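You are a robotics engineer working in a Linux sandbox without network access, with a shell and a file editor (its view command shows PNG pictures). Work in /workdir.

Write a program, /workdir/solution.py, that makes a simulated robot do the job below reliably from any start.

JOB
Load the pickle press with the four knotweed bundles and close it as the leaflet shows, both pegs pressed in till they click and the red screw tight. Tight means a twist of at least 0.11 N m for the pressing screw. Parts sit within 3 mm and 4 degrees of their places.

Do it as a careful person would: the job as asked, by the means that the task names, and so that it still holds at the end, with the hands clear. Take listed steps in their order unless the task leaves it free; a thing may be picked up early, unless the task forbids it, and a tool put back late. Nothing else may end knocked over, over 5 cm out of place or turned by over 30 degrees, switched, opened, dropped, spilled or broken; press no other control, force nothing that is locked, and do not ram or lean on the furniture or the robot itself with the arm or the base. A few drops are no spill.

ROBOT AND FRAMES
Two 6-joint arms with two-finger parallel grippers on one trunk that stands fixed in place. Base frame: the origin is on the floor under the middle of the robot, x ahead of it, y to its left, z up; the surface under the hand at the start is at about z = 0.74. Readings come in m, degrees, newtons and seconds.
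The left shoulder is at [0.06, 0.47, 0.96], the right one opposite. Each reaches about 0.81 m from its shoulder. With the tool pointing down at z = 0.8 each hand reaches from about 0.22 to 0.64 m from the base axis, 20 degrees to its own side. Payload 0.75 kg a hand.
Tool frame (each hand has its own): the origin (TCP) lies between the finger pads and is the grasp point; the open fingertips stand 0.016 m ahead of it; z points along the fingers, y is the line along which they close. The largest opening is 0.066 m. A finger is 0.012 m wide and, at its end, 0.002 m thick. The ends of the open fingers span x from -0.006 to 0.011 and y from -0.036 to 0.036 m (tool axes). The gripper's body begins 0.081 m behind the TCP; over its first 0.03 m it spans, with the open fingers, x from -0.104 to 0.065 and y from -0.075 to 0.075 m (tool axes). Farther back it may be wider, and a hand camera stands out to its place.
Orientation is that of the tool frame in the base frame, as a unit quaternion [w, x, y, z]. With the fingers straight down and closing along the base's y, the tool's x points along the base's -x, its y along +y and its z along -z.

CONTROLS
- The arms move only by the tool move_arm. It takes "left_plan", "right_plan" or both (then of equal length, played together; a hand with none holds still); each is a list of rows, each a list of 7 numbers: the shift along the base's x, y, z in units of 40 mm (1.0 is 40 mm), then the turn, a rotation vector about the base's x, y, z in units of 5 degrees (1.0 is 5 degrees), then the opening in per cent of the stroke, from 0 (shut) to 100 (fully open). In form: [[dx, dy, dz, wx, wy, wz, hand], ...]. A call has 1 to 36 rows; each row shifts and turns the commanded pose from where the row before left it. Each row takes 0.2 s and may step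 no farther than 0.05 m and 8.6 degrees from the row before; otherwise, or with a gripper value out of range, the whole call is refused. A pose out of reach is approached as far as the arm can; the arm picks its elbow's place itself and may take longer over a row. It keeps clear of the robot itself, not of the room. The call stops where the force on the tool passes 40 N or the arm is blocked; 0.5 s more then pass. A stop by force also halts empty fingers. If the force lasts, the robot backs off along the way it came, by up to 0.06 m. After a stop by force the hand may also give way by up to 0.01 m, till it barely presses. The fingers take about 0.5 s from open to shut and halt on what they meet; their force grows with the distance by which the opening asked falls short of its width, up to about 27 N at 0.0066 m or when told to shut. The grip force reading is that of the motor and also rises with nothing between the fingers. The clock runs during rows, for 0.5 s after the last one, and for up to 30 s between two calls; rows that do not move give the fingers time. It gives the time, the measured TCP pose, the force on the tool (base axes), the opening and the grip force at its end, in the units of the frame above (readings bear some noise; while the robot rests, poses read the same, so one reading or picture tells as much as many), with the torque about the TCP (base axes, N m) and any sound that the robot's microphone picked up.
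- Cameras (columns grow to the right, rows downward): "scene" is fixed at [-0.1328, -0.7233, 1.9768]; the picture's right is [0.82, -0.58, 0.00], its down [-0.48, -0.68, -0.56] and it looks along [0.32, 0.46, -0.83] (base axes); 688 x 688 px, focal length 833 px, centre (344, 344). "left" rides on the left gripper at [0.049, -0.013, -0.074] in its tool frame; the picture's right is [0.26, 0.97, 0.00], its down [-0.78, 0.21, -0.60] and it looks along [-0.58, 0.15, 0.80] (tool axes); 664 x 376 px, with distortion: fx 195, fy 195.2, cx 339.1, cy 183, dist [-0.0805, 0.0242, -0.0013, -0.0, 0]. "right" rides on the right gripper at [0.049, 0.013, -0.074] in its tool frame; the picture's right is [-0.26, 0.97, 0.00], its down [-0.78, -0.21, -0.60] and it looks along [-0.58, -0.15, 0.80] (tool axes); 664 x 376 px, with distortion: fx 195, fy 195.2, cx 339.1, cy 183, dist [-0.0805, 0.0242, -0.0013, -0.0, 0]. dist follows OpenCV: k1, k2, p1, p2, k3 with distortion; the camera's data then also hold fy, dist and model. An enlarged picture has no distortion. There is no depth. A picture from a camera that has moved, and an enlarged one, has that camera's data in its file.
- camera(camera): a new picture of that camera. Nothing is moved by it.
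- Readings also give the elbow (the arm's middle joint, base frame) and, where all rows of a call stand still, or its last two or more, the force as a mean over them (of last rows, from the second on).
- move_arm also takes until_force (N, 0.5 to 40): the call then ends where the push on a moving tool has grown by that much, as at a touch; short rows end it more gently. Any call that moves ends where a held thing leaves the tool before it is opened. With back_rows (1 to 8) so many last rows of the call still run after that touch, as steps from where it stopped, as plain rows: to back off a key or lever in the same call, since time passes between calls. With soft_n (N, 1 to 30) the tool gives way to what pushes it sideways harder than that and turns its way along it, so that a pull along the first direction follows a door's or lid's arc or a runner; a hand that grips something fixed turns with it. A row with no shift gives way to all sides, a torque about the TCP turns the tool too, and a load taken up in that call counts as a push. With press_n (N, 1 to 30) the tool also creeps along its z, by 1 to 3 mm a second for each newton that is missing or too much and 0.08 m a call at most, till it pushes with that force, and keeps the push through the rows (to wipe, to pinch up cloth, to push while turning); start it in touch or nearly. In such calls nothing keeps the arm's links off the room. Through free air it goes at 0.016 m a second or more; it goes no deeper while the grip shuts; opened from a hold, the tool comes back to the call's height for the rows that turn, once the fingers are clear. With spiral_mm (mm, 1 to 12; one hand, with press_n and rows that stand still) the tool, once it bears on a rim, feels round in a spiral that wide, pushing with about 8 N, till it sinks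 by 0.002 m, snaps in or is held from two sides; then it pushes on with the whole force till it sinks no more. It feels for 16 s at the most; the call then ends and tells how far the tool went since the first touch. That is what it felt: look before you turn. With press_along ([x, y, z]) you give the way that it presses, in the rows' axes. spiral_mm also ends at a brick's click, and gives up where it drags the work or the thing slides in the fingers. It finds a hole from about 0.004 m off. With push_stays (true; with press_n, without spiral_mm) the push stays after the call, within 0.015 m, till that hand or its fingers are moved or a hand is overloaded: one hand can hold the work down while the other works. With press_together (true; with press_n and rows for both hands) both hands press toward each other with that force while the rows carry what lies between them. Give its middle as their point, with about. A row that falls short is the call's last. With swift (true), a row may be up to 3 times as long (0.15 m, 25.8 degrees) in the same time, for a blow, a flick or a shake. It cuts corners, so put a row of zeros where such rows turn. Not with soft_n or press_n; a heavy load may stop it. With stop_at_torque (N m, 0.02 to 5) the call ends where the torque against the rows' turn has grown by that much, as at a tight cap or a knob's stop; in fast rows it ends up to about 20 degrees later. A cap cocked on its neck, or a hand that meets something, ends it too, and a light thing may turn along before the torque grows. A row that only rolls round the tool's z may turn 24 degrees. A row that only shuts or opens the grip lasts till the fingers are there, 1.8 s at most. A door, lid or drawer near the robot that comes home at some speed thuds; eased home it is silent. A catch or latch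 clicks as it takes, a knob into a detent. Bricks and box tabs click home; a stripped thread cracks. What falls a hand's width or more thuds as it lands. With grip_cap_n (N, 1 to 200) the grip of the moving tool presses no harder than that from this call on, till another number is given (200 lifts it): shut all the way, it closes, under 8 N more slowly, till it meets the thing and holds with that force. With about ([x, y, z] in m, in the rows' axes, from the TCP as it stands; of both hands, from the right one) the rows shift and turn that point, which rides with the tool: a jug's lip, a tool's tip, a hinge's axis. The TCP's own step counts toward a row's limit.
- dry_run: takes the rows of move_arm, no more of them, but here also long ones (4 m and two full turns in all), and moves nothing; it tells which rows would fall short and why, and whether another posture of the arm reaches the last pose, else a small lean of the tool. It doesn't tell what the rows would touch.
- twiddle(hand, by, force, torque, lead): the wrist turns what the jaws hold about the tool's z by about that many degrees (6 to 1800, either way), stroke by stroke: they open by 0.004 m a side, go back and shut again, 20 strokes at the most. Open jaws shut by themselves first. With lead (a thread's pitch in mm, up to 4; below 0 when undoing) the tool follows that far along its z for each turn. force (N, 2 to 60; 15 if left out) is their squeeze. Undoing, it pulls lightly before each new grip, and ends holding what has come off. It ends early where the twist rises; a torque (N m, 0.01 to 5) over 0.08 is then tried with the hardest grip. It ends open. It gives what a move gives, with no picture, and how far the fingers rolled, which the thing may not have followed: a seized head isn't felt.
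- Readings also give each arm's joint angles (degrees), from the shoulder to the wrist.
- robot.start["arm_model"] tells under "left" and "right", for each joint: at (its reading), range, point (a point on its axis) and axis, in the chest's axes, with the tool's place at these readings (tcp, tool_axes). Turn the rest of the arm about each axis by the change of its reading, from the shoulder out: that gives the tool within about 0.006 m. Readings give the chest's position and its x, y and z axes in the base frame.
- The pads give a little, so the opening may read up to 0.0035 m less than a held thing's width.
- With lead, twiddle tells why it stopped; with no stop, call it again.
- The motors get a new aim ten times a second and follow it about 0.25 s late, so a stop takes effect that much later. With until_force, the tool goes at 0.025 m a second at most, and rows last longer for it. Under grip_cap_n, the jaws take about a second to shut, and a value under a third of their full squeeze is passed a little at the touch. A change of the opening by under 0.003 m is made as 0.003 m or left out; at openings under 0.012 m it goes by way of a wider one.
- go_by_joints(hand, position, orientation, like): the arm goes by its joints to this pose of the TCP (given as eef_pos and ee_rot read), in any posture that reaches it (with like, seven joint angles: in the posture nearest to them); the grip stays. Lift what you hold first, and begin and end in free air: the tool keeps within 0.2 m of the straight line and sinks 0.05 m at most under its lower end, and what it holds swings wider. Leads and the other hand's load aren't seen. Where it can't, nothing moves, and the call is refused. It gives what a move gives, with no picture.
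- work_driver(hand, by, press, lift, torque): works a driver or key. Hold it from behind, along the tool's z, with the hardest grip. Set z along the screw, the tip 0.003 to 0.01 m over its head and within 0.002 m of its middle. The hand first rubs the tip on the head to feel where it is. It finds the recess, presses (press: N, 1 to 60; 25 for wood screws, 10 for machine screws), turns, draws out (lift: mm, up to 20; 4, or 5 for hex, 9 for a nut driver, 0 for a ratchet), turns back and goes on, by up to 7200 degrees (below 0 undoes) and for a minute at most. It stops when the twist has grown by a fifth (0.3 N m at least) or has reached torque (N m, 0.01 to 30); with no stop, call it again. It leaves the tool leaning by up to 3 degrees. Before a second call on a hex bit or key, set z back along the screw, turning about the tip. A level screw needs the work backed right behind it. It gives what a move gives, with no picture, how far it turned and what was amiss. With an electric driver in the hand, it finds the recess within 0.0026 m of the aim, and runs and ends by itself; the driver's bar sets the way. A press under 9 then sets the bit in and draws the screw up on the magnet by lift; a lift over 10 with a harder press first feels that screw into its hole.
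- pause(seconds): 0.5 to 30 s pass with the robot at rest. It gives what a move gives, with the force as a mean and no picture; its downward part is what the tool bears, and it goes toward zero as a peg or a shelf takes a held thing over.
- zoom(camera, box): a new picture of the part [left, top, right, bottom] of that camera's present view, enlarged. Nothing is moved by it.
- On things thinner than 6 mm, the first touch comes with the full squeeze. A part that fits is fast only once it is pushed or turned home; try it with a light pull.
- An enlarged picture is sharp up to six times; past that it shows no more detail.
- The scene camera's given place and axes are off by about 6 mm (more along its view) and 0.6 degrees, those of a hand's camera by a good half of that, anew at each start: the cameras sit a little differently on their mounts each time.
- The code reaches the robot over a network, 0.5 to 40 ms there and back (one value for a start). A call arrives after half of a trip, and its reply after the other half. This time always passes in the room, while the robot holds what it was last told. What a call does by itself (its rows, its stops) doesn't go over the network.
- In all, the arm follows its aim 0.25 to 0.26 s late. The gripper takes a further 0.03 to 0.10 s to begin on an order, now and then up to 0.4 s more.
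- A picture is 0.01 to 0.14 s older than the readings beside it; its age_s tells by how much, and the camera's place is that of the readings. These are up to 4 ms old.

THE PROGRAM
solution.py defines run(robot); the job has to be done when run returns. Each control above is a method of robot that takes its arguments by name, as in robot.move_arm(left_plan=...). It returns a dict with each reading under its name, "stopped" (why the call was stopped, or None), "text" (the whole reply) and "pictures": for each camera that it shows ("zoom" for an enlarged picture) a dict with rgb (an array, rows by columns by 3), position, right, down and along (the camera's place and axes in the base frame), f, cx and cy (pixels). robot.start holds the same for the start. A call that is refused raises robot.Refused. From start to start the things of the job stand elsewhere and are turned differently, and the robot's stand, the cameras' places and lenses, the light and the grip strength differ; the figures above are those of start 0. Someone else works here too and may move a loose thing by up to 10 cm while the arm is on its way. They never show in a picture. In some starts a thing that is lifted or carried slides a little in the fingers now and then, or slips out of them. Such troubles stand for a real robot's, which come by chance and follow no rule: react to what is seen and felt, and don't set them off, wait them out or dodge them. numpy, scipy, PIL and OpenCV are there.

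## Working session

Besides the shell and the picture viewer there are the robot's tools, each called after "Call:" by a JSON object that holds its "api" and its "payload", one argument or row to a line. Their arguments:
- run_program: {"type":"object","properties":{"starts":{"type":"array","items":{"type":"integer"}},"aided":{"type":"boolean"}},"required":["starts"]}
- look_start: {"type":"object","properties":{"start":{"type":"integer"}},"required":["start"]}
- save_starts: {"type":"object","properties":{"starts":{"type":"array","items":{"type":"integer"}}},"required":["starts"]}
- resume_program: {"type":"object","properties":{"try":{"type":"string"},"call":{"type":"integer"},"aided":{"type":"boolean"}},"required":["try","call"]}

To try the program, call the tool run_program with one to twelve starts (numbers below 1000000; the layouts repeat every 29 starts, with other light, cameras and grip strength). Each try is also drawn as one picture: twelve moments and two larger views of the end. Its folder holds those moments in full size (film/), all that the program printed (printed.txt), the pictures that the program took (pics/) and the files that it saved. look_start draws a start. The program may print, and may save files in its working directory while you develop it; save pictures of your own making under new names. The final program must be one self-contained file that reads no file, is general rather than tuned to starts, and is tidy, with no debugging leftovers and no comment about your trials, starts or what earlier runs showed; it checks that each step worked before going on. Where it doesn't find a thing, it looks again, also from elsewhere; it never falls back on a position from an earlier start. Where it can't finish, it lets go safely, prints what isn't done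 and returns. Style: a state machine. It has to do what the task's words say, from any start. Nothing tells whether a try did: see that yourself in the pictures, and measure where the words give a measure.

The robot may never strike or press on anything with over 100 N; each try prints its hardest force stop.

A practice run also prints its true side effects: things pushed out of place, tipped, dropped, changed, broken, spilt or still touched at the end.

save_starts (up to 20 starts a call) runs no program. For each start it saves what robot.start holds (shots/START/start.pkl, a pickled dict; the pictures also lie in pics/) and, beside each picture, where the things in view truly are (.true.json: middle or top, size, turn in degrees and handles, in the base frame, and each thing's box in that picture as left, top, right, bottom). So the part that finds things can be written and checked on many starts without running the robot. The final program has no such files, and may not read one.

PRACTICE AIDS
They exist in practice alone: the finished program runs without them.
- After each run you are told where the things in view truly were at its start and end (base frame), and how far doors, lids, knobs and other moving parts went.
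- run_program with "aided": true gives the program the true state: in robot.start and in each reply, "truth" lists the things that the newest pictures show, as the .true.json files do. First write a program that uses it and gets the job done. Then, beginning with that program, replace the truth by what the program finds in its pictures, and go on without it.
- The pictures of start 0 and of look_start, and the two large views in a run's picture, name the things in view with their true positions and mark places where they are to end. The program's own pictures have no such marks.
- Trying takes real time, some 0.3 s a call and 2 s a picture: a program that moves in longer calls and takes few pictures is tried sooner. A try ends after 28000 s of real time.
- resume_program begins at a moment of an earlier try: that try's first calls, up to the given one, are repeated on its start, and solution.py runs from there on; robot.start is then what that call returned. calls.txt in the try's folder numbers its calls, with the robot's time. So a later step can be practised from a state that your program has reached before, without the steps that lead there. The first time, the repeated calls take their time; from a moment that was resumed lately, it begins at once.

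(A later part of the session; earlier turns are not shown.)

View /workdir/dev/m.png

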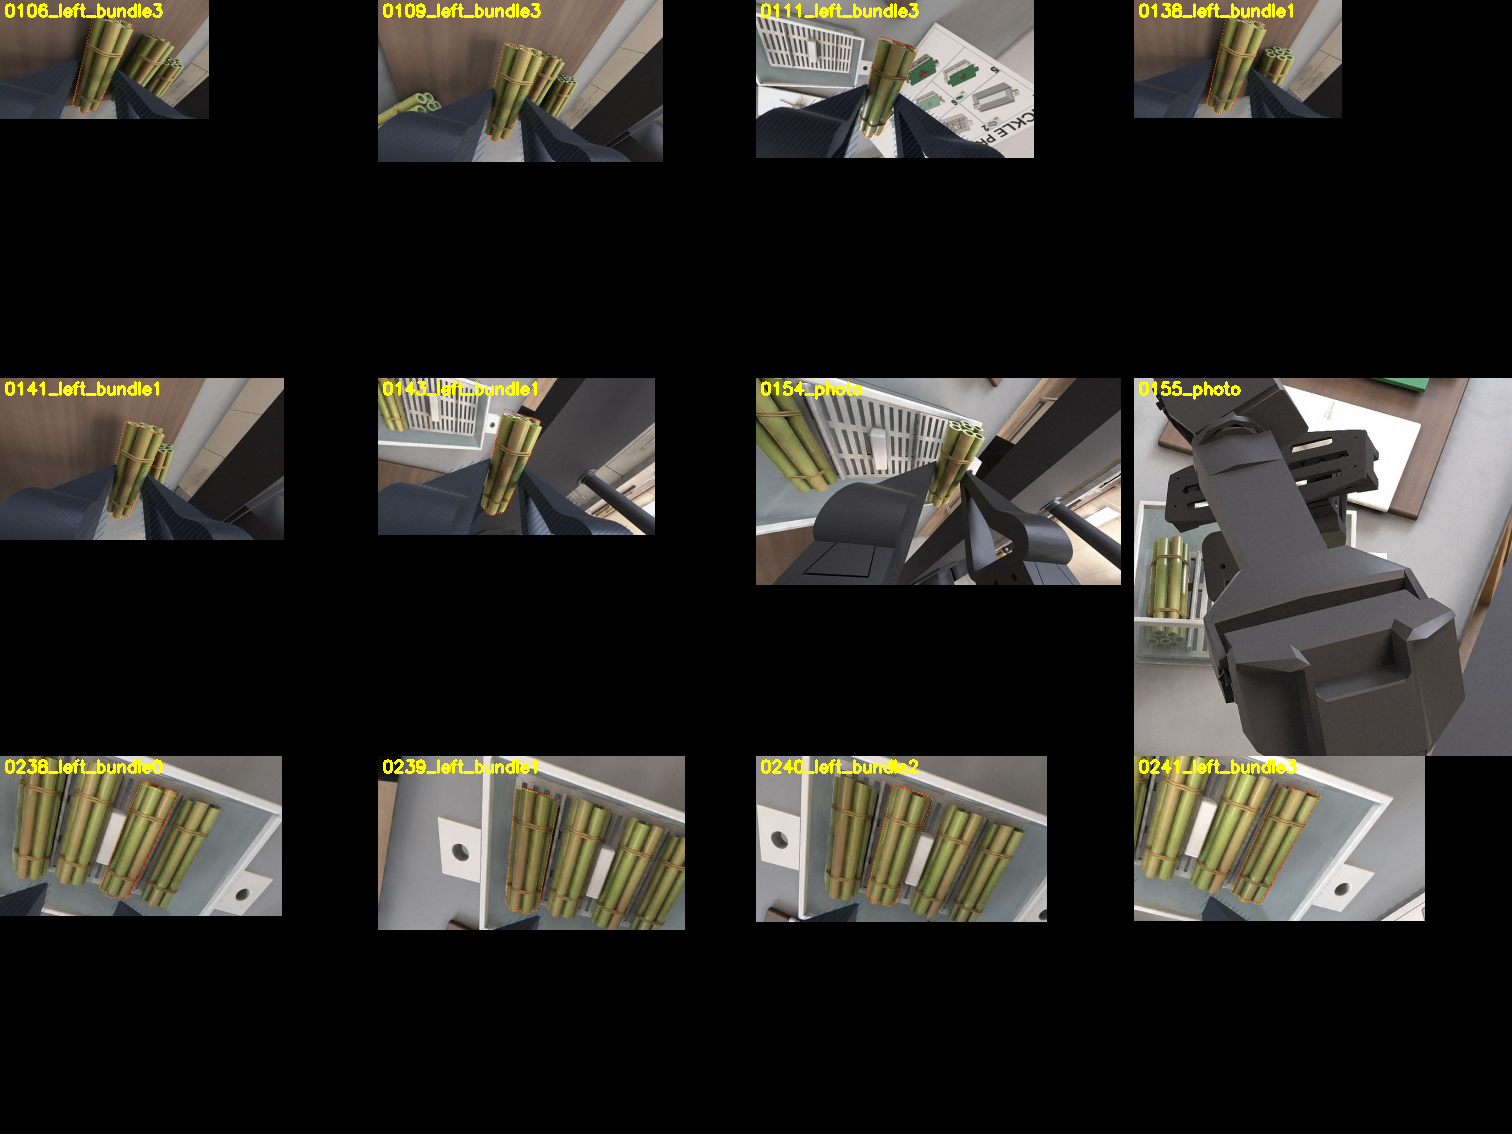

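```bash
cd /workdir; ls; wc -l src/*.py dev/*.py; cat src/a_geometry.py src/b_shapes.py
```

```text
dev
pics
runs
shots
solution.py
src
start0
   114 src/a_geometry.py
   113 src/b_shapes.py
   245 src/c_vision.py
   158 src/d_arm.py
   186 src/e_map.py
   185 src/f_eyes.py
   211 src/g_planner.py
   155 src/h_skills.py
    25 dev/base.py
     7 dev/build.py
    36 dev/edata.py
    37 dev/emodel.py
   153 dev/eng0.py
    59 dev/fingerfit.py
    89 dev/hook.py
    22 dev/lag.py
    55 dev/lib0.py
    18 dev/mont.py
    11 dev/plot.py
    30 dev/rect.py
    38 dev/shapefit.py
    54 dev/shapefit2.py
  1458 dev/sol.py
    13 dev/t1.py
    15 dev/t10.py
    17 dev/t11.py
    26 dev/t2.py
     6 dev/t3.py
    13 dev/t4.py
    26 dev/t5.py
    18 dev/t6.py
    11 dev/t7.py
    11 dev/t8.py
    14 dev/t9.py
     8 dev/truths.py
    21 dev/x1.py
    28 dev/x2.py
    15 dev/x3.py
  3701 total
import cv2
import numpy as np
from scipy.spatial.transform import Rotation

MM = 0.001
X, Y, UP = np.eye(3)


# ---------------------------------------------------------------- poses

def norm(v):
    return np.linalg.norm(v, axis=-1)


def unit(v):
    v = np.asarray(v, float)
    return v / np.maximum(norm(v), 1e-12)[..., None]


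def turn(vector):
    """Rotation matrix of a rotation vector in radians."""
    return cv2.Rodrigues(np.asarray(vector, float).reshape(3, 1))[0]


def turn_vector(rot):
    return Rotation.from_matrix(rot).as_rotvec()


def pose(rot=None, at=(0.0, 0.0, 0.0)):
    out = np.eye(4)
    if rot is not None:
        out[:3, :3] = rot
    out[:3, 3] = at
    return out


def shift(x=0.0, y=0.0, z=0.0):
    """The pose that only shifts, by so many millimetres."""
    return pose(at=np.array([x, y, z]) * MM)


def spin(axis, degrees):
    """The pose that only turns."""
    return pose(turn(unit(axis) * np.radians(degrees)))


def moved(t, by):
    out = np.array(t)
    out[..., :3, 3] += by
    return out


def turned(t, axis, degrees):
    """A pose turned about its own origin, round an axis of the outer frame."""
    return pose(spin(axis, degrees)[:3, :3] @ t[:3, :3], t[:3, 3])


def nudged(t, twist):
    """A pose shifted by twist[:3] and turned about its own origin by twist[3:]."""
    return pose(turn(twist[3:]) @ t[:3, :3], t[:3, 3] + twist[:3])


def twist_to(a, b):
    """The twist that nudges pose a to pose b."""
    return np.r_[b[:3, 3] - a[:3, 3], turn_vector(b[:3, :3] @ a[:3, :3].T)]


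def inverse(t):
    return pose(t[:3, :3].T, -t[:3, :3].T @ t[:3, 3])


def apply(t, points):
    return np.asarray(points, float) @ np.swapaxes(t[..., :3, :3], -1, -2) + (
        t[:3, 3] if t.ndim == 2 else t[..., None, :3, 3])


def yaw_of(t):
    return np.degrees(np.arctan2(t[1, 0], t[0, 0]))


def angle_between(a, b):
    return np.degrees(np.arccos(np.clip((unit(a) * unit(b)).sum(-1), -1.0, 1.0)))


def align(a, b):
    """The smallest rotation that takes direction a to direction b."""
    return spin(np.cross(a, b) + 1e-12, angle_between(a, b))[:3, :3]


def gap(a, b):
    """Distance (m) and angle (degrees) between two poses."""
    twist = twist_to(a, b)
    return norm(twist[:3]), np.degrees(norm(twist[3:]))


def blend(a, b, share):
    return nudged(a, share * twist_to(a, b))


def spread(along, about, axes=None):
    """Covariance of a twist, from deviations in mm along and in degrees about three axes."""
    sigma = np.r_[np.broadcast_to(along, 3) * MM, np.radians(np.broadcast_to(about, 3))]
    frame = np.kron(np.eye(2), np.eye(3) if axes is None else axes[:3, :3])
    return frame @ np.diag(sigma ** 2) @ frame.T


def box_distance(at, boxes, points):
    """Distance from each point to the nearest of some boxes (low and high corners in the frame at)."""
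    local = (np.asarray(points, np.float32) - np.float32(at[:3, 3])) @ np.float32(at[:3, :3])
    nearest = np.inf
    for low, high in np.float32(boxes):
        beyond = np.maximum(low - local, local - high)
        nearest = np.minimum(nearest, norm(np.maximum(beyond, 0)) + np.minimum(beyond.max(-1), 0))
    return nearest


# ---------------------------------------------------------------- shapes (sizes in mm)

TABLE = 0.74
BOARD_TOP = TABLE + 8 * MM


def block(x, y, z):
    """Corners of a box. A single number stands for the range from minus to plus that."""
    x, y, z = [(-side, side) if np.isscalar(side) else side for side in (x, y, z)]
    return np.array([[a, b, c] for a in x for b in y for c in z]) * MM


def ring(radius, z, x=0.0, y=0.0, corners=36):
    angle = np.arange(corners) * 2 * np.pi / corners
    return np.column_stack([x + radius * np.cos(angle), y + radius * np.sin(angle),
                            np.full(corners, z)]) * MM


def rod(radius, z, x=0.0, y=0.0, corners=36):
    return np.vstack([ring(radius, end, x, y, corners) for end in z])


def bevelled_rod(radius, z, bevel):
    return np.vstack([rod(radius - bevel, z), rod(radius, (z[0] + bevel, z[1] - bevel))])


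def rounded(halves, radius):
    """A box with rounded edges."""
    ways = unit([way for way in np.ndindex(3, 3, 3) if any(way)])
    octant = np.subtract(halves, radius) + radius * ways
    return np.vstack([octant * signs for signs in block(1, 1, 1)])


class Shape:
    """What a kind of thing looks like and what room it takes.

    tones: weights of the log colours in which it stands out from its surroundings, the surest first
    solids: convex pieces whose union gives its outline; holes: dark rings on its upper faces
    rest: its pose when it lies on a surface at height 0; period: yaw after which it looks the same
    unseen: pieces that take room but show no outline; grain: the finest detail worth a pixel
    """

    def __init__(self, tones, solids, holes=(), rest=np.eye(4), period=180, unseen=(), grain=0.2):
        self.tones, self.solids, self.holes = np.atleast_2d(tones), solids, holes
        self.rest, self.period, self.grain = rest, period, grain * MM
        self.boxes = np.array([[piece.min(0), piece.max(0)] for piece in [*solids, *unseen]])
        self.opaque = self.boxes[:len(solids)]
        self.points = np.vstack(solids)
        self.radius = norm(self.points).max()


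WHITE, GREEN, RED, STALK, WOOD = np.array(
    [(1 / 3, 1 / 3, 1 / 3), (-1, 1, 0), (0.5, -0.5, 0), (0.1, 0.7, -0.8), (0.7, -0.5, -0.7)])

LUG = 96


def tub_walls(z):
    return [block(84, (50, 54), z), block(84, (-54, -50), z),
            block((80, 84), 54, z), block((-84, -80), 54, z)]


def stalks():
    """Six stalks in a hexagon round a core, lying along y."""
    outer = [rod(4.93, (-43, 43), 10 * np.cos(a), 10 * np.sin(a), 12) for a in np.radians(range(0, 360, 60))]
    return [apply(spin(X, 90), piece) for piece in outer + [rod(9, (-41, 41), corners=6)]]


TUB = Shape(WHITE, tub_walls((61, 66)) + [block((84, 108), 16, (52.5, 66)), block((-108, -84), 16, (52.5, 66))],
            [ring(4.75, 66, x) for x in (-LUG, LUG)], unseen=tub_walls((0, 61)) + [block(84, 54, (0, 4))])
GRID = Shape(WHITE, [block(78, 48, (0, 4)), block(6, 20, (4, 26))],
             unseen=[block((40, 43), 45, (4, 12)), block((-43, -40), 45, (4, 12))])
PLATE = Shape(WHITE, [block(78, 48, (0, 4.5)), rod(14, (4.5, 21))])
LID = Shape(GREEN, [block(84, 54, (5.4, 11)), block(108, 16, (5.4, 11)), rod(19, (11, 27))],
            [ring(5.1, 11, x) for x in (-LUG, LUG)] + [ring(8.3, 27)])
BUNDLE = Shape([STALK, GREEN, 0.4 * WHITE], stalks(), rest=shift(z=13.66), grain=0.5)
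PEG = Shape([WHITE, GREEN, -0.4 * WHITE],
            [bevelled_rod(10.05, (-7.5, 7.5), 0.6), bevelled_rod(4.45, (-23.3, -6), 1.1)],
            rest=shift(z=10) @ spin(X, 90), period=360, grain=0.25)
SCREW = Shape(RED, [bevelled_rod(12.8, (-9, 9), 0.6), rounded((28, 7, 7.9), 3.8) + 0.6 * MM * UP,
                    bevelled_rod(7.2, (-39.6, -7), 1.3)],
              rest=shift(z=13) @ spin(X, 90), period=360, grain=0.4)
BUNDLE_BOARD = Shape(WOOD, [block(125, 110, (0, 8))], grain=0.8)
SOCKETS = ((-82, 9.5, 4.8, 23), (-26, 9.5, 4.8, 23), (57, 14, 8.3, 28))
PRESS_BOARD = Shape(WOOD, [block(160, 115, (0, 8))], [ring(bore, top, 123, y) for y, _, bore, top in SOCKETS],
                    period=360, unseen=[rod(radius, (8, top), 123, y) for y, radius, _, top in SOCKETS], grain=0.8)
LEAFLET = Shape(WHITE, [block(210, (0, 303), (-2, 0))], rest=spin(X, 61), period=360,
                unseen=[block(200, (0, 290), (-170, 0))], grain=1.5)


def fingers(width, backs=(0, 64), margin=0.0):
    """The two fingers in the tool frame at an opening (m), between two distances from their tips."""
    pieces = []
    for side in (1, -1):
        corners = []
        for back in (backs[0] - margin, backs[1]):
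            inner = width / 2 / MM
            for x in (-2.1 - 0.32 * back - margin, 7.7 + 0.218 * back + margin):
                for y in (inner + 0.083 * back - margin, inner + 1.64 + 0.4 * back + margin):
                    corners.append([x, side * y, 16 - back])
        pieces.append(np.array(corners) * MM)
    return pieces


def finger_roots(width):
    inner = width / 2 / MM
    return [block(27, (side * (inner + 1), side * (inner + 25)), (-85, -47)) for side in (1, -1)]


def grown(piece, margin):
    return piece + margin * np.sign(np.round(piece - piece.mean(0), 6))
```

```bash
cd /workdir; cat src/c_vision.py src/d_arm.py
```

```text
# ---------------------------------------------------------------- pictures

def camera_pose(picture):
    axes = np.column_stack([picture["right"], picture["down"], picture["along"]])
    left, _, right = np.linalg.svd(axes)
    return pose(left @ right, picture["position"])


def cross2(a, b):
    return a[..., 0] * b[..., 1] - a[..., 1] * b[..., 0]


class View:
    """A picture without distortion, and the pose of its camera."""

    NEAR = 0.008

    def __init__(self, rgb, focal, centre, camera):
        self.rgb, self.focal, self.centre, self.camera = rgb, focal, np.asarray(centre, float), camera
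        self.size = np.array(rgb.shape[1::-1])
        self.log = np.log(cv2.GaussianBlur(rgb.astype(np.float32), (0, 0), 0.8) + 12)
        self.hidden = np.zeros(rgb.shape[:2], np.uint8)
        self.blockers = []

    @classmethod
    def of(cls, picture, camera):
        return cls(picture["rgb"], picture["f"], (picture["cx"] - 0.5, picture["cy"] - 0.5), camera)

    def coarser(self, focal):
        """This view scaled down so that its focal length is at most the given one."""
        if focal >= self.focal:
            return self
        scale = focal / self.focal
        rgb = cv2.resize(self.rgb, None, fx=scale, fy=scale, interpolation=cv2.INTER_AREA)
        return View(rgb, focal, (self.centre + 0.5) * scale - 0.5, self.camera)

    def pixels(self, seen):
        """Pixels of points given in the camera's frame."""
        return seen[..., :2] / np.maximum(seen[..., 2:], 1e-4) * self.focal + self.centre

    def project(self, points):
        return self.pixels(apply(inverse(self.camera), points))

    def inside(self, pixels, border=0):
        return ((pixels >= border) & (pixels <= self.size - 1 - border)).all(-1)

    def hull(self, seen):
        """Corners of the outline of a convex piece, in the camera's frame."""
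        front, behind = seen[seen[:, 2] >= self.NEAR], seen[seen[:, 2] < self.NEAR]
        if len(front) == 0:
            return None
        if len(behind):
            share = (front[:, None, 2:] - self.NEAR) / (front[:, None, 2:] - behind[None, :, 2:])
            seen = np.vstack([front, (front[:, None] + share * (behind[None] - front[:, None])).reshape(-1, 3)])
        return seen[cv2.convexHull(self.pixels(seen).astype(np.float32), returnPoints=False)[:, 0]]

    def cover(self, solids, at):
        """The mask of what these pieces cover."""
        mask = np.zeros_like(self.hidden)
        for piece in solids:
            corners = self.hull(apply(inverse(self.camera) @ at, piece))
            if corners is not None:
                fixed = np.round(np.clip(self.pixels(corners), -1e5, 1e5) * 8).astype(np.int32)
                cv2.fillConvexPoly(mask, fixed, 1, shift=3)
        return mask

    def hide(self, solids, at):
        self.hidden |= cv2.dilate(self.cover(solids, at), np.ones((5, 5), np.uint8))

    def blocked(self, points):
        """Which points lie behind one of the blockers, given as (pose, boxes)."""
        hit = np.zeros(len(points), bool)
        for at, boxes in self.blockers:
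            eye = apply(inverse(at), self.camera[:3, 3])
            rays = (apply(inverse(at), points) - eye)[:, None, None] + 1e-9
            shares = (boxes - eye) / rays
            enter, leave = shares.min(2).max(2), shares.max(2).min(2)
            hit |= ((enter < leave) & (leave > 0) & (enter < 1 - 2 * MM / norm(rays[:, 0]))).any(1)
        return hit

    def _walk(self, corners, spacing, stride):
        """Points along a hull, no closer than spacing (pixels) and stride (m), with their outward normals."""
        ends = np.roll(corners, -1, 0)
        steps = self.pixels(ends) - self.pixels(corners)
        counts = np.minimum(norm(steps) / spacing, norm(ends - corners) / stride) + 1e-9
        starts = np.r_[0, np.cumsum(counts)]
        at = np.arange(0.5, starts[-1])
        i = np.searchsorted(starts, at, "right") - 1
        share = (at - starts[i]) / counts[i]
        return corners[i] + share[:, None] * (ends[i] - corners[i]), unit(steps[i, ::-1] * [1, -1])

    def outline(self, shape, at, spacing=4.0, whole=False):
        """Visible points of a thing's outline (camera frame), their normals, and which are on holes."""
        relative = inverse(self.camera) @ at
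        hulls = [h for h in (self.hull(apply(relative, piece)) for piece in shape.solids) if h is not None]
        stride = 0.7 * spacing * norm(relative[:3, 3]) / self.focal
        parts = [np.zeros((0, 6))]
        for corners in hulls:
            seen, normals = self._walk(corners, spacing, stride)
            outside = self.pixels(seen) + 1.5 * normals
            keep = np.ones(len(seen), bool)
            for other in hulls:
                if other is not corners:
                    polygon = self.pixels(other)
                    keep &= (cross2(np.roll(polygon, -1, 0) - polygon, outside[:, None] - polygon) < 0).any(1)
            parts.append(np.column_stack([seen, normals, np.zeros(len(seen))])[keep])
        for hole in shape.holes:
            seen = apply(relative, hole)
            if relative[:3, 2] @ unit(seen.mean(0)) < -0.3 and seen[:, 2].min() > self.NEAR:
                seen, normals = self._walk(self.hull(seen), spacing / 2, stride / 2)
                parts.append(np.column_stack([seen, -normals, np.ones(len(seen))]))
        rows = np.vstack(parts)
        if not whole and len(rows):
            rows = rows[self.inside(self.pixels(rows[:, :3]), 4)]
            x, y = np.round(self.pixels(rows[:, :3])).astype(int).T
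            rows = rows[self.hidden[y, x] == 0]
            rows = rows[~self.blocked(apply(self.camera, rows[:, :3]))]
        return rows[:, :3], rows[:, 3:5], rows[:, 5] > 0

    def edges(self, tones, seen, normals, on_hole, reach):
        """Offset along each normal of the likeliest step down in one of the tones, and that step's strength."""
        steps = np.arange(-int(reach) - 3, int(reach) + 4, dtype=np.float32)
        line = self.pixels(seen)[:, None] + steps[None, :, None] * normals[:, None]
        sideways = np.column_stack([-normals[:, 1], normals[:, 0]])[:, None]
        profile = 0
        for side in (-1, 1, 0):
            grid = (line + side * sideways).astype(np.float32)
            profile = profile + cv2.remap(self.log, grid, None, cv2.INTER_LINEAR, borderMode=cv2.BORDER_REPLICATE) / 3
        change = profile[:, :-2] - profile[:, 2:]
        fall = np.where(on_hole[:, None], change @ WHITE, (change @ np.transpose(tones)).max(-1))
        before, here, after, steps = fall[:, :-2], fall[:, 1:-1], fall[:, 2:], steps[2:-2]
        peak = (here >= before) & (here > after)
        peak &= cv2.remap(self.hidden, grid, None, cv2.INTER_NEAREST)[:, 2:-2] == 0
        merit = peak * np.sqrt(np.clip(here, 0, 0.3)) * np.exp(-0.5 * (steps / (0.8 * reach + 1)) ** 2)
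        best = (np.arange(len(seen)), merit.argmax(1))
        bend = np.minimum(before - 2 * here + after, -1e-9)[best]
        offsets = steps[best[1]] + np.clip(0.5 * (before - after)[best] / bend, -0.5, 0.5)
        return offsets, np.where(merit[best] > 0, here[best], 0)

    def gradients(self, seen, normals, pivot):
        """How far each outline point moves along its normal for a twist of the thing about pivot."""
        depth = seen[:, 2:]
        push = self.focal / depth * np.column_stack([normals, -(normals * seen[:, :2]).sum(1) / depth[:, 0]])
        push = push @ self.camera[:3, :3].T
        return np.column_stack([push, np.cross(apply(self.camera, seen) - pivot, push)])

    def colour(self, shape, at):
        """Log colours of the pixels that a thing covers."""
        mask = cv2.erode(self.cover(shape.solids, at), np.ones((3, 3), np.uint8))
        return self.log[(mask > 0) & (self.hidden == 0)]


class Fit:
    """A thing's outline laid on the edges in a view, starting from a guess near its expected pose.

    twist: from the expected pose to the one found; covariance: of that twist
    match: share of the visible outline that lies on edges; shown: share of the outline that is visible
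    """

    REACHES = (12, 8, 5, 3, 2, 2)
    FAINT = 0.03
    INDEPENDENT_POINTS = 40

    def __init__(self, view, shape, expected, prior, guess=None):
        self.twist = np.zeros(6) if guess is None else twist_to(expected, guess)
        self.covariance, self.match, self.shown, self.surprise = prior, 0.0, 0.0, 0.0
        self.pose = nudged(expected, self.twist)
        stiffness = np.linalg.inv(prior)
        for reach in self.REACHES:
            seen, normals, on_hole = view.outline(shape, self.pose)
            if len(seen) < 8:
                return
            slopes = view.gradients(seen, normals, self.pose[:3, 3])
            offsets, strengths = view.edges(shape.tones, seen, normals, on_hole, reach)
            trust = np.clip(strengths / 0.12, 0, 1) * (strengths > self.FAINT)
            trust *= min(0.5, self.INDEPENDENT_POINTS / len(offsets))
            step = np.zeros(6)
            for scale in reach / np.array([1, 2, 3, 4, 4]):
                weights = trust / (1 + ((offsets - slopes @ step) / max(scale, 1.0)) ** 2) ** 2
                information = slopes.T @ (slopes * weights[:, None]) + stiffness
                step = np.linalg.solve(information, slopes.T @ (weights * offsets) - stiffness @ self.twist)
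            self.pose = nudged(self.pose, step)
            self.twist = twist_to(expected, self.pose)
        self.covariance = np.linalg.inv(information)
        self.match = np.mean((strengths > self.FAINT) & (abs(offsets - slopes @ step) < 1.5))
        self.shown = len(offsets) / max(len(view.outline(shape, self.pose, whole=True)[0]), 1)
        self.surprise = np.sqrt(self.twist @ stiffness @ self.twist)


class Sweep:
    """Scores a shape's outline against a view's edges at every place of a lattice on a plane."""

    DIRECTIONS = 24
    UNSEEN = 0.2

    def __init__(self, view, shape, step, distance):
        self.view, self.shape, self.step = view, shape, step
        self.scale = min(1.0, 1.5 * distance / (step * view.focal))
        size = np.maximum(np.round(view.size * self.scale).astype(int), 8)
        self.scale = size / view.size
        tone = cv2.resize(view.log, size, interpolation=cv2.INTER_AREA) @ np.float32(shape.tones[0])
        tone = cv2.GaussianBlur(tone, (0, 0), 0.8)
        dx, dy = cv2.Sobel(tone, -1, 1, 0) / 4, cv2.Sobel(tone, -1, 0, 1) / 4
        strength = np.hypot(dx, dy) + 0.04
        hidden = cv2.resize(view.hidden * 255, size, interpolation=cv2.INTER_AREA) > 0
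        self.answers = []
        for angle in np.arange(self.DIRECTIONS) * 2 * np.pi / self.DIRECTIONS:
            answer = (np.maximum(-(dx * np.cos(angle) + dy * np.sin(angle)) / strength, 0) ** 3).astype(np.float32)
            answer[hidden] = self.UNSEEN
            self.answers.append(answer)

    def scores(self, at, axes, cells, points):
        """Mean answer for the pose shifted by -cells..cells steps along each of two axes."""
        view, size = self.view, 2 * cells + 1
        extent = np.ptp(view.project(apply(at, self.shape.points)), axis=0).sum()
        seen, normals, on_hole = view.outline(self.shape, at, np.clip(extent / points, 1, 50), whole=True)
        seen, normals = seen[~on_hole], normals[~on_hole]
        total = np.zeros((size, size), np.float32)
        if len(seen) == 0:
            return total
        pick = np.linspace(0, len(seen) - 1, min(points, len(seen))).astype(int)
        centre = (view.centre + 0.5) * self.scale - 0.5
        lens = np.array([[view.focal * self.scale[0], 0, centre[0]],
                         [0, view.focal * self.scale[1], centre[1]], [0, 0, 1]])
        strides = lens @ view.camera[:3, :3].T @ np.transpose(axes) * self.step
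        corners = seen[pick] @ lens.T - cells * strides.sum(1)
        kinds = np.round(np.arctan2(normals[pick, 1], normals[pick, 0]) / (2 * np.pi) * self.DIRECTIONS).astype(int)
        for corner, kind in zip(corners, kinds % self.DIRECTIONS):
            total += cv2.warpPerspective(self.answers[kind], np.column_stack([strides, corner]), (size, size),
                                         flags=cv2.INTER_LINEAR | cv2.WARP_INVERSE_MAP, borderValue=self.UNSEEN)
        return total / len(pick)

    def peaks(self, poses, axes, span, count=1, points=48):
        """The best (score, pose) at separate places within span of any of the poses."""
        cells = int(np.ceil(span / self.step))
        scores = np.array([self.scores(at, axes, cells, points) for at in poses])
        best, found = scores.max(0), []
        for _ in range(count):
            row, column = np.unravel_index(best.argmax(), best.shape)
            offset = (np.array([column, row]) - cells) * self.step @ np.array(axes)
            found.append((best[row, column], moved(poses[scores[:, row, column].argmax()], offset)))
            cv2.circle(best, (int(column), int(row)), int(np.ceil(0.015 / self.step)), 0, -1)
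        return found


# ---------------------------------------------------------------- arms

class Setback(Exception):
    """A step did not go as planned."""


class Arm:
    """One arm. Postures are (waist, upper arm's rise, elbow bend, forearm roll, wrist pitch, wrist roll) in degrees.

    All poses here are in terms of the arm's readings. Its joints stick, so each is aimed past its
    goal by the band of its friction, on the side towards which it moves.
    """

    UPPER_ARM, FOREARM, HAND = 0.3059, 0.300, 0.1997
    OPEN = 0.066
    LOWEST = np.array([-170, 14, 22, -165, 14, -170])
    HIGHEST = np.array([170, 170, 158, 165, 120, 170])
    BANDS = np.array([0.15, 0.65, 0.35, 0.15, 0.2, 0.2])
    LEAST_TRAVEL = np.array([0.35, 0.5, 0.5, 0.5, 0.5, 0.5])

    def __init__(self, robot, side):
        self.robot, self.side = robot, side
        self.shoulder = np.add(robot.start["chest position"], robot.start["arm_model"][side]["point"][1])
        self.trim = np.zeros(6)
        self.sounds = ""
        self.note(robot.start)
        self.opening = self.width
        self.resync()

    def postures(self, poses):
        """Postures for tool poses; not a number where a pose is out of reach."""
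        across, along = poses[..., :3, 0], poses[..., :3, 2]
        wrist = poses[..., :3, 3] - self.HAND * along - self.shoulder
        reach, upper, fore = norm(wrist), self.UPPER_ARM, self.FOREARM
        with np.errstate(invalid="ignore"):
            rise = np.arcsin(wrist[..., 2] / reach)
            up = rise + np.arccos((reach ** 2 + upper ** 2 - fore ** 2) / (2 * reach * upper))
            down = rise - np.arccos((reach ** 2 + fore ** 2 - upper ** 2) / (2 * reach * fore))
        waist = np.arctan2(wrist[..., 1], wrist[..., 0])
        ahead, left, above = self._forearm_axes(waist, down)
        roll = np.arctan2((along * left).sum(-1), -(along * above).sum(-1))
        pitch = np.arccos(np.clip((along * ahead).sum(-1), -1, 1))
        hinge = np.cos(roll)[..., None] * left + np.sin(roll)[..., None] * above
        twist = np.arctan2((across * hinge).sum(-1), -(across * np.cross(along, hinge)).sum(-1))
        return np.degrees(np.stack([waist, up, up - down, roll, pitch, twist], -1))

    @staticmethod
    def _forearm_axes(waist, rise):
        ahead = np.stack([np.cos(rise) * np.cos(waist), np.cos(rise) * np.sin(waist), np.sin(rise)], -1)
        left = np.stack([-np.sin(waist), np.cos(waist), 0 * waist], -1)
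        return ahead, left, np.cross(ahead, left)

    def joints(self, postures):
        """Places of the elbow and the wrist."""
        waist, up, bend = np.moveaxis(np.radians(postures)[..., :3], -1, 0)
        elbow = self.shoulder + self.UPPER_ARM * self._forearm_axes(waist, up)[0]
        return elbow, elbow + self.FOREARM * self._forearm_axes(waist, up - bend)[0]

    def poses(self, postures):
        waist, up, bend, roll, pitch, twist = np.moveaxis(np.radians(postures), -1, 0)
        ahead, left, above = self._forearm_axes(waist, up - bend)
        roll, pitch, twist = roll[..., None], pitch[..., None], twist[..., None]
        hinge = np.cos(roll) * left + np.sin(roll) * above
        along = np.cos(pitch) * ahead + np.sin(pitch) * np.cross(hinge, ahead)
        across = np.sin(twist) * hinge - np.cos(twist) * np.cross(along, hinge)
        out = np.zeros(np.shape(waist) + (4, 4))
        out[..., :3, :] = np.stack([across, np.cross(along, across), along,
                                    self.joints(postures)[1] + self.HAND * along], -1)
        out[..., 3, 3] = 1
        return out

    def slack(self, postures):
        """Degrees left to the nearest joint limit; negative where a posture is not to be had."""
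        return np.nan_to_num(np.minimum(postures - self.LOWEST, self.HIGHEST - postures).min(-1), nan=-99)

    def note(self, reply):
        w, x, y, z = reply[self.side + "_ee_rot"]
        self.tool = pose(Rotation.from_quat([x, y, z, w]).as_matrix(), reply[self.side + "_eef_pos"])
        self.posture = self.postures(self.tool)
        self.width = reply[self.side + "_width"]
        self.force = np.array(reply[self.side + "_ft_force"])
        self.moment = np.array(reply[self.side + "_moment"])
        self.reply = reply

    def resync(self):
        """Take the present pose as the one asked for, as after a stop."""
        self.commanded, self.aim, self.goal = self.tool, self.posture, self.posture
        self.sides = np.zeros(6)

    def _row(self, target):
        """The row from the commanded pose to target, in the steps to which the robot rounds."""
        step = twist_to(self.commanded, target)
        metres, degrees = np.round(step[:3], 4), np.round(np.degrees(step[3:]), 1)
        self.commanded = nudged(self.commanded, np.r_[metres, np.radians(degrees)])
        return [*(metres / 0.04).tolist(), *(degrees / 5).tolist(),
                float(np.clip(100 * self.opening / self.OPEN, 0, 100))]

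    def _play(self, rows, **guards):
        for first in range(0, len(rows), 36):
            self.note(self.robot.move_arm(**{self.side + "_plan": rows[first:first + 36]}, **guards))
            if self.reply["stopped"]:
                self.resync()
                return False
        return True

    def follow(self, path, pace=0.03, **guards):
        """Go through postures, at most pace metres a row. Tells whether it got through unstopped."""
        aims = [self.aim]
        for posture in path:
            self.sides = np.where(abs(posture - self.goal) > 0.03, np.sign(posture - self.goal), self.sides)
            self.goal = np.array(posture)
            aim = self.goal + self.trim + self.sides * self.BANDS
            between = self.poses(np.linspace(aims[-1], aim, 9))
            distance, angle = 8 * np.max([gap(a, b) for a, b in zip(between, between[1:])], axis=0)
            count = int(max(distance / pace, angle / 6, abs(aim - aims[-1]).max() / 8)) + 1
            aims += list(np.linspace(aims[-1], aim, count + 1)[1:])
        self.aim = aims[-1]
        return self._play([self._row(target) for target in self.poses(np.array(aims[1:]))], **guards)

    def straight(self, start, target, step=0.015):
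        """Postures along a straight line, slowing down towards its end."""
        distance, angle = gap(start, target)
        count = int(max(distance / step, angle / 4)) + 1
        shares = np.r_[np.arange(1, count), count - np.array([0.5, 0.2, 0.05, 0, 0])] / count
        path = self.postures(np.array([blend(start, target, share) for share in shares]))
        if self.slack(path).min() < -5:
            raise Setback(f"the {self.side} arm cannot follow the way")
        return list(path)

    def line(self, target, **guards):
        return self.follow(self.straight(self.poses(self.goal), target), **guards)

    def stroke(self, start, target, **guards):
        """Go to start and from there straight to target, with every joint freed from where it stuck."""
        way = self.postures(start) - self.postures(target)
        wind_up = np.where(way < -0.05, -1, 1) * np.maximum(self.LEAST_TRAVEL - abs(way), 0)
        lead_in = self.straight(self.poses(self.goal), start)[:-5] + [self.postures(start) + wind_up] * 2
        return self.follow(lead_in + self.straight(start, target), **guards)

    def settle(self, start, target, within=0.7 * MM, tries=5):
        """Repeat a stroke through free air, trimming its aim till the readings agree with the target."""
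        for attempt in range(tries):
            if not self.stroke(start, target):
                raise Setback(f"the {self.side} arm was stopped")
            if norm(self.lag() * [1, 1, 0.5]) < within and gap(self.tool, target)[1] < 1:
                break
            self.trim += (self.goal - self.posture) * (0.6 if attempt else 1.0)

    def lag(self):
        """How far the tool is held back from the pose last asked for."""
        return self.poses(self.goal)[:3, 3] - self.tool[:3, 3]

    def grip(self, opening):
        self.opening = min(opening, self.OPEN)
        self._play([self._row(self.commanded)] * 2)
        return self.width
```

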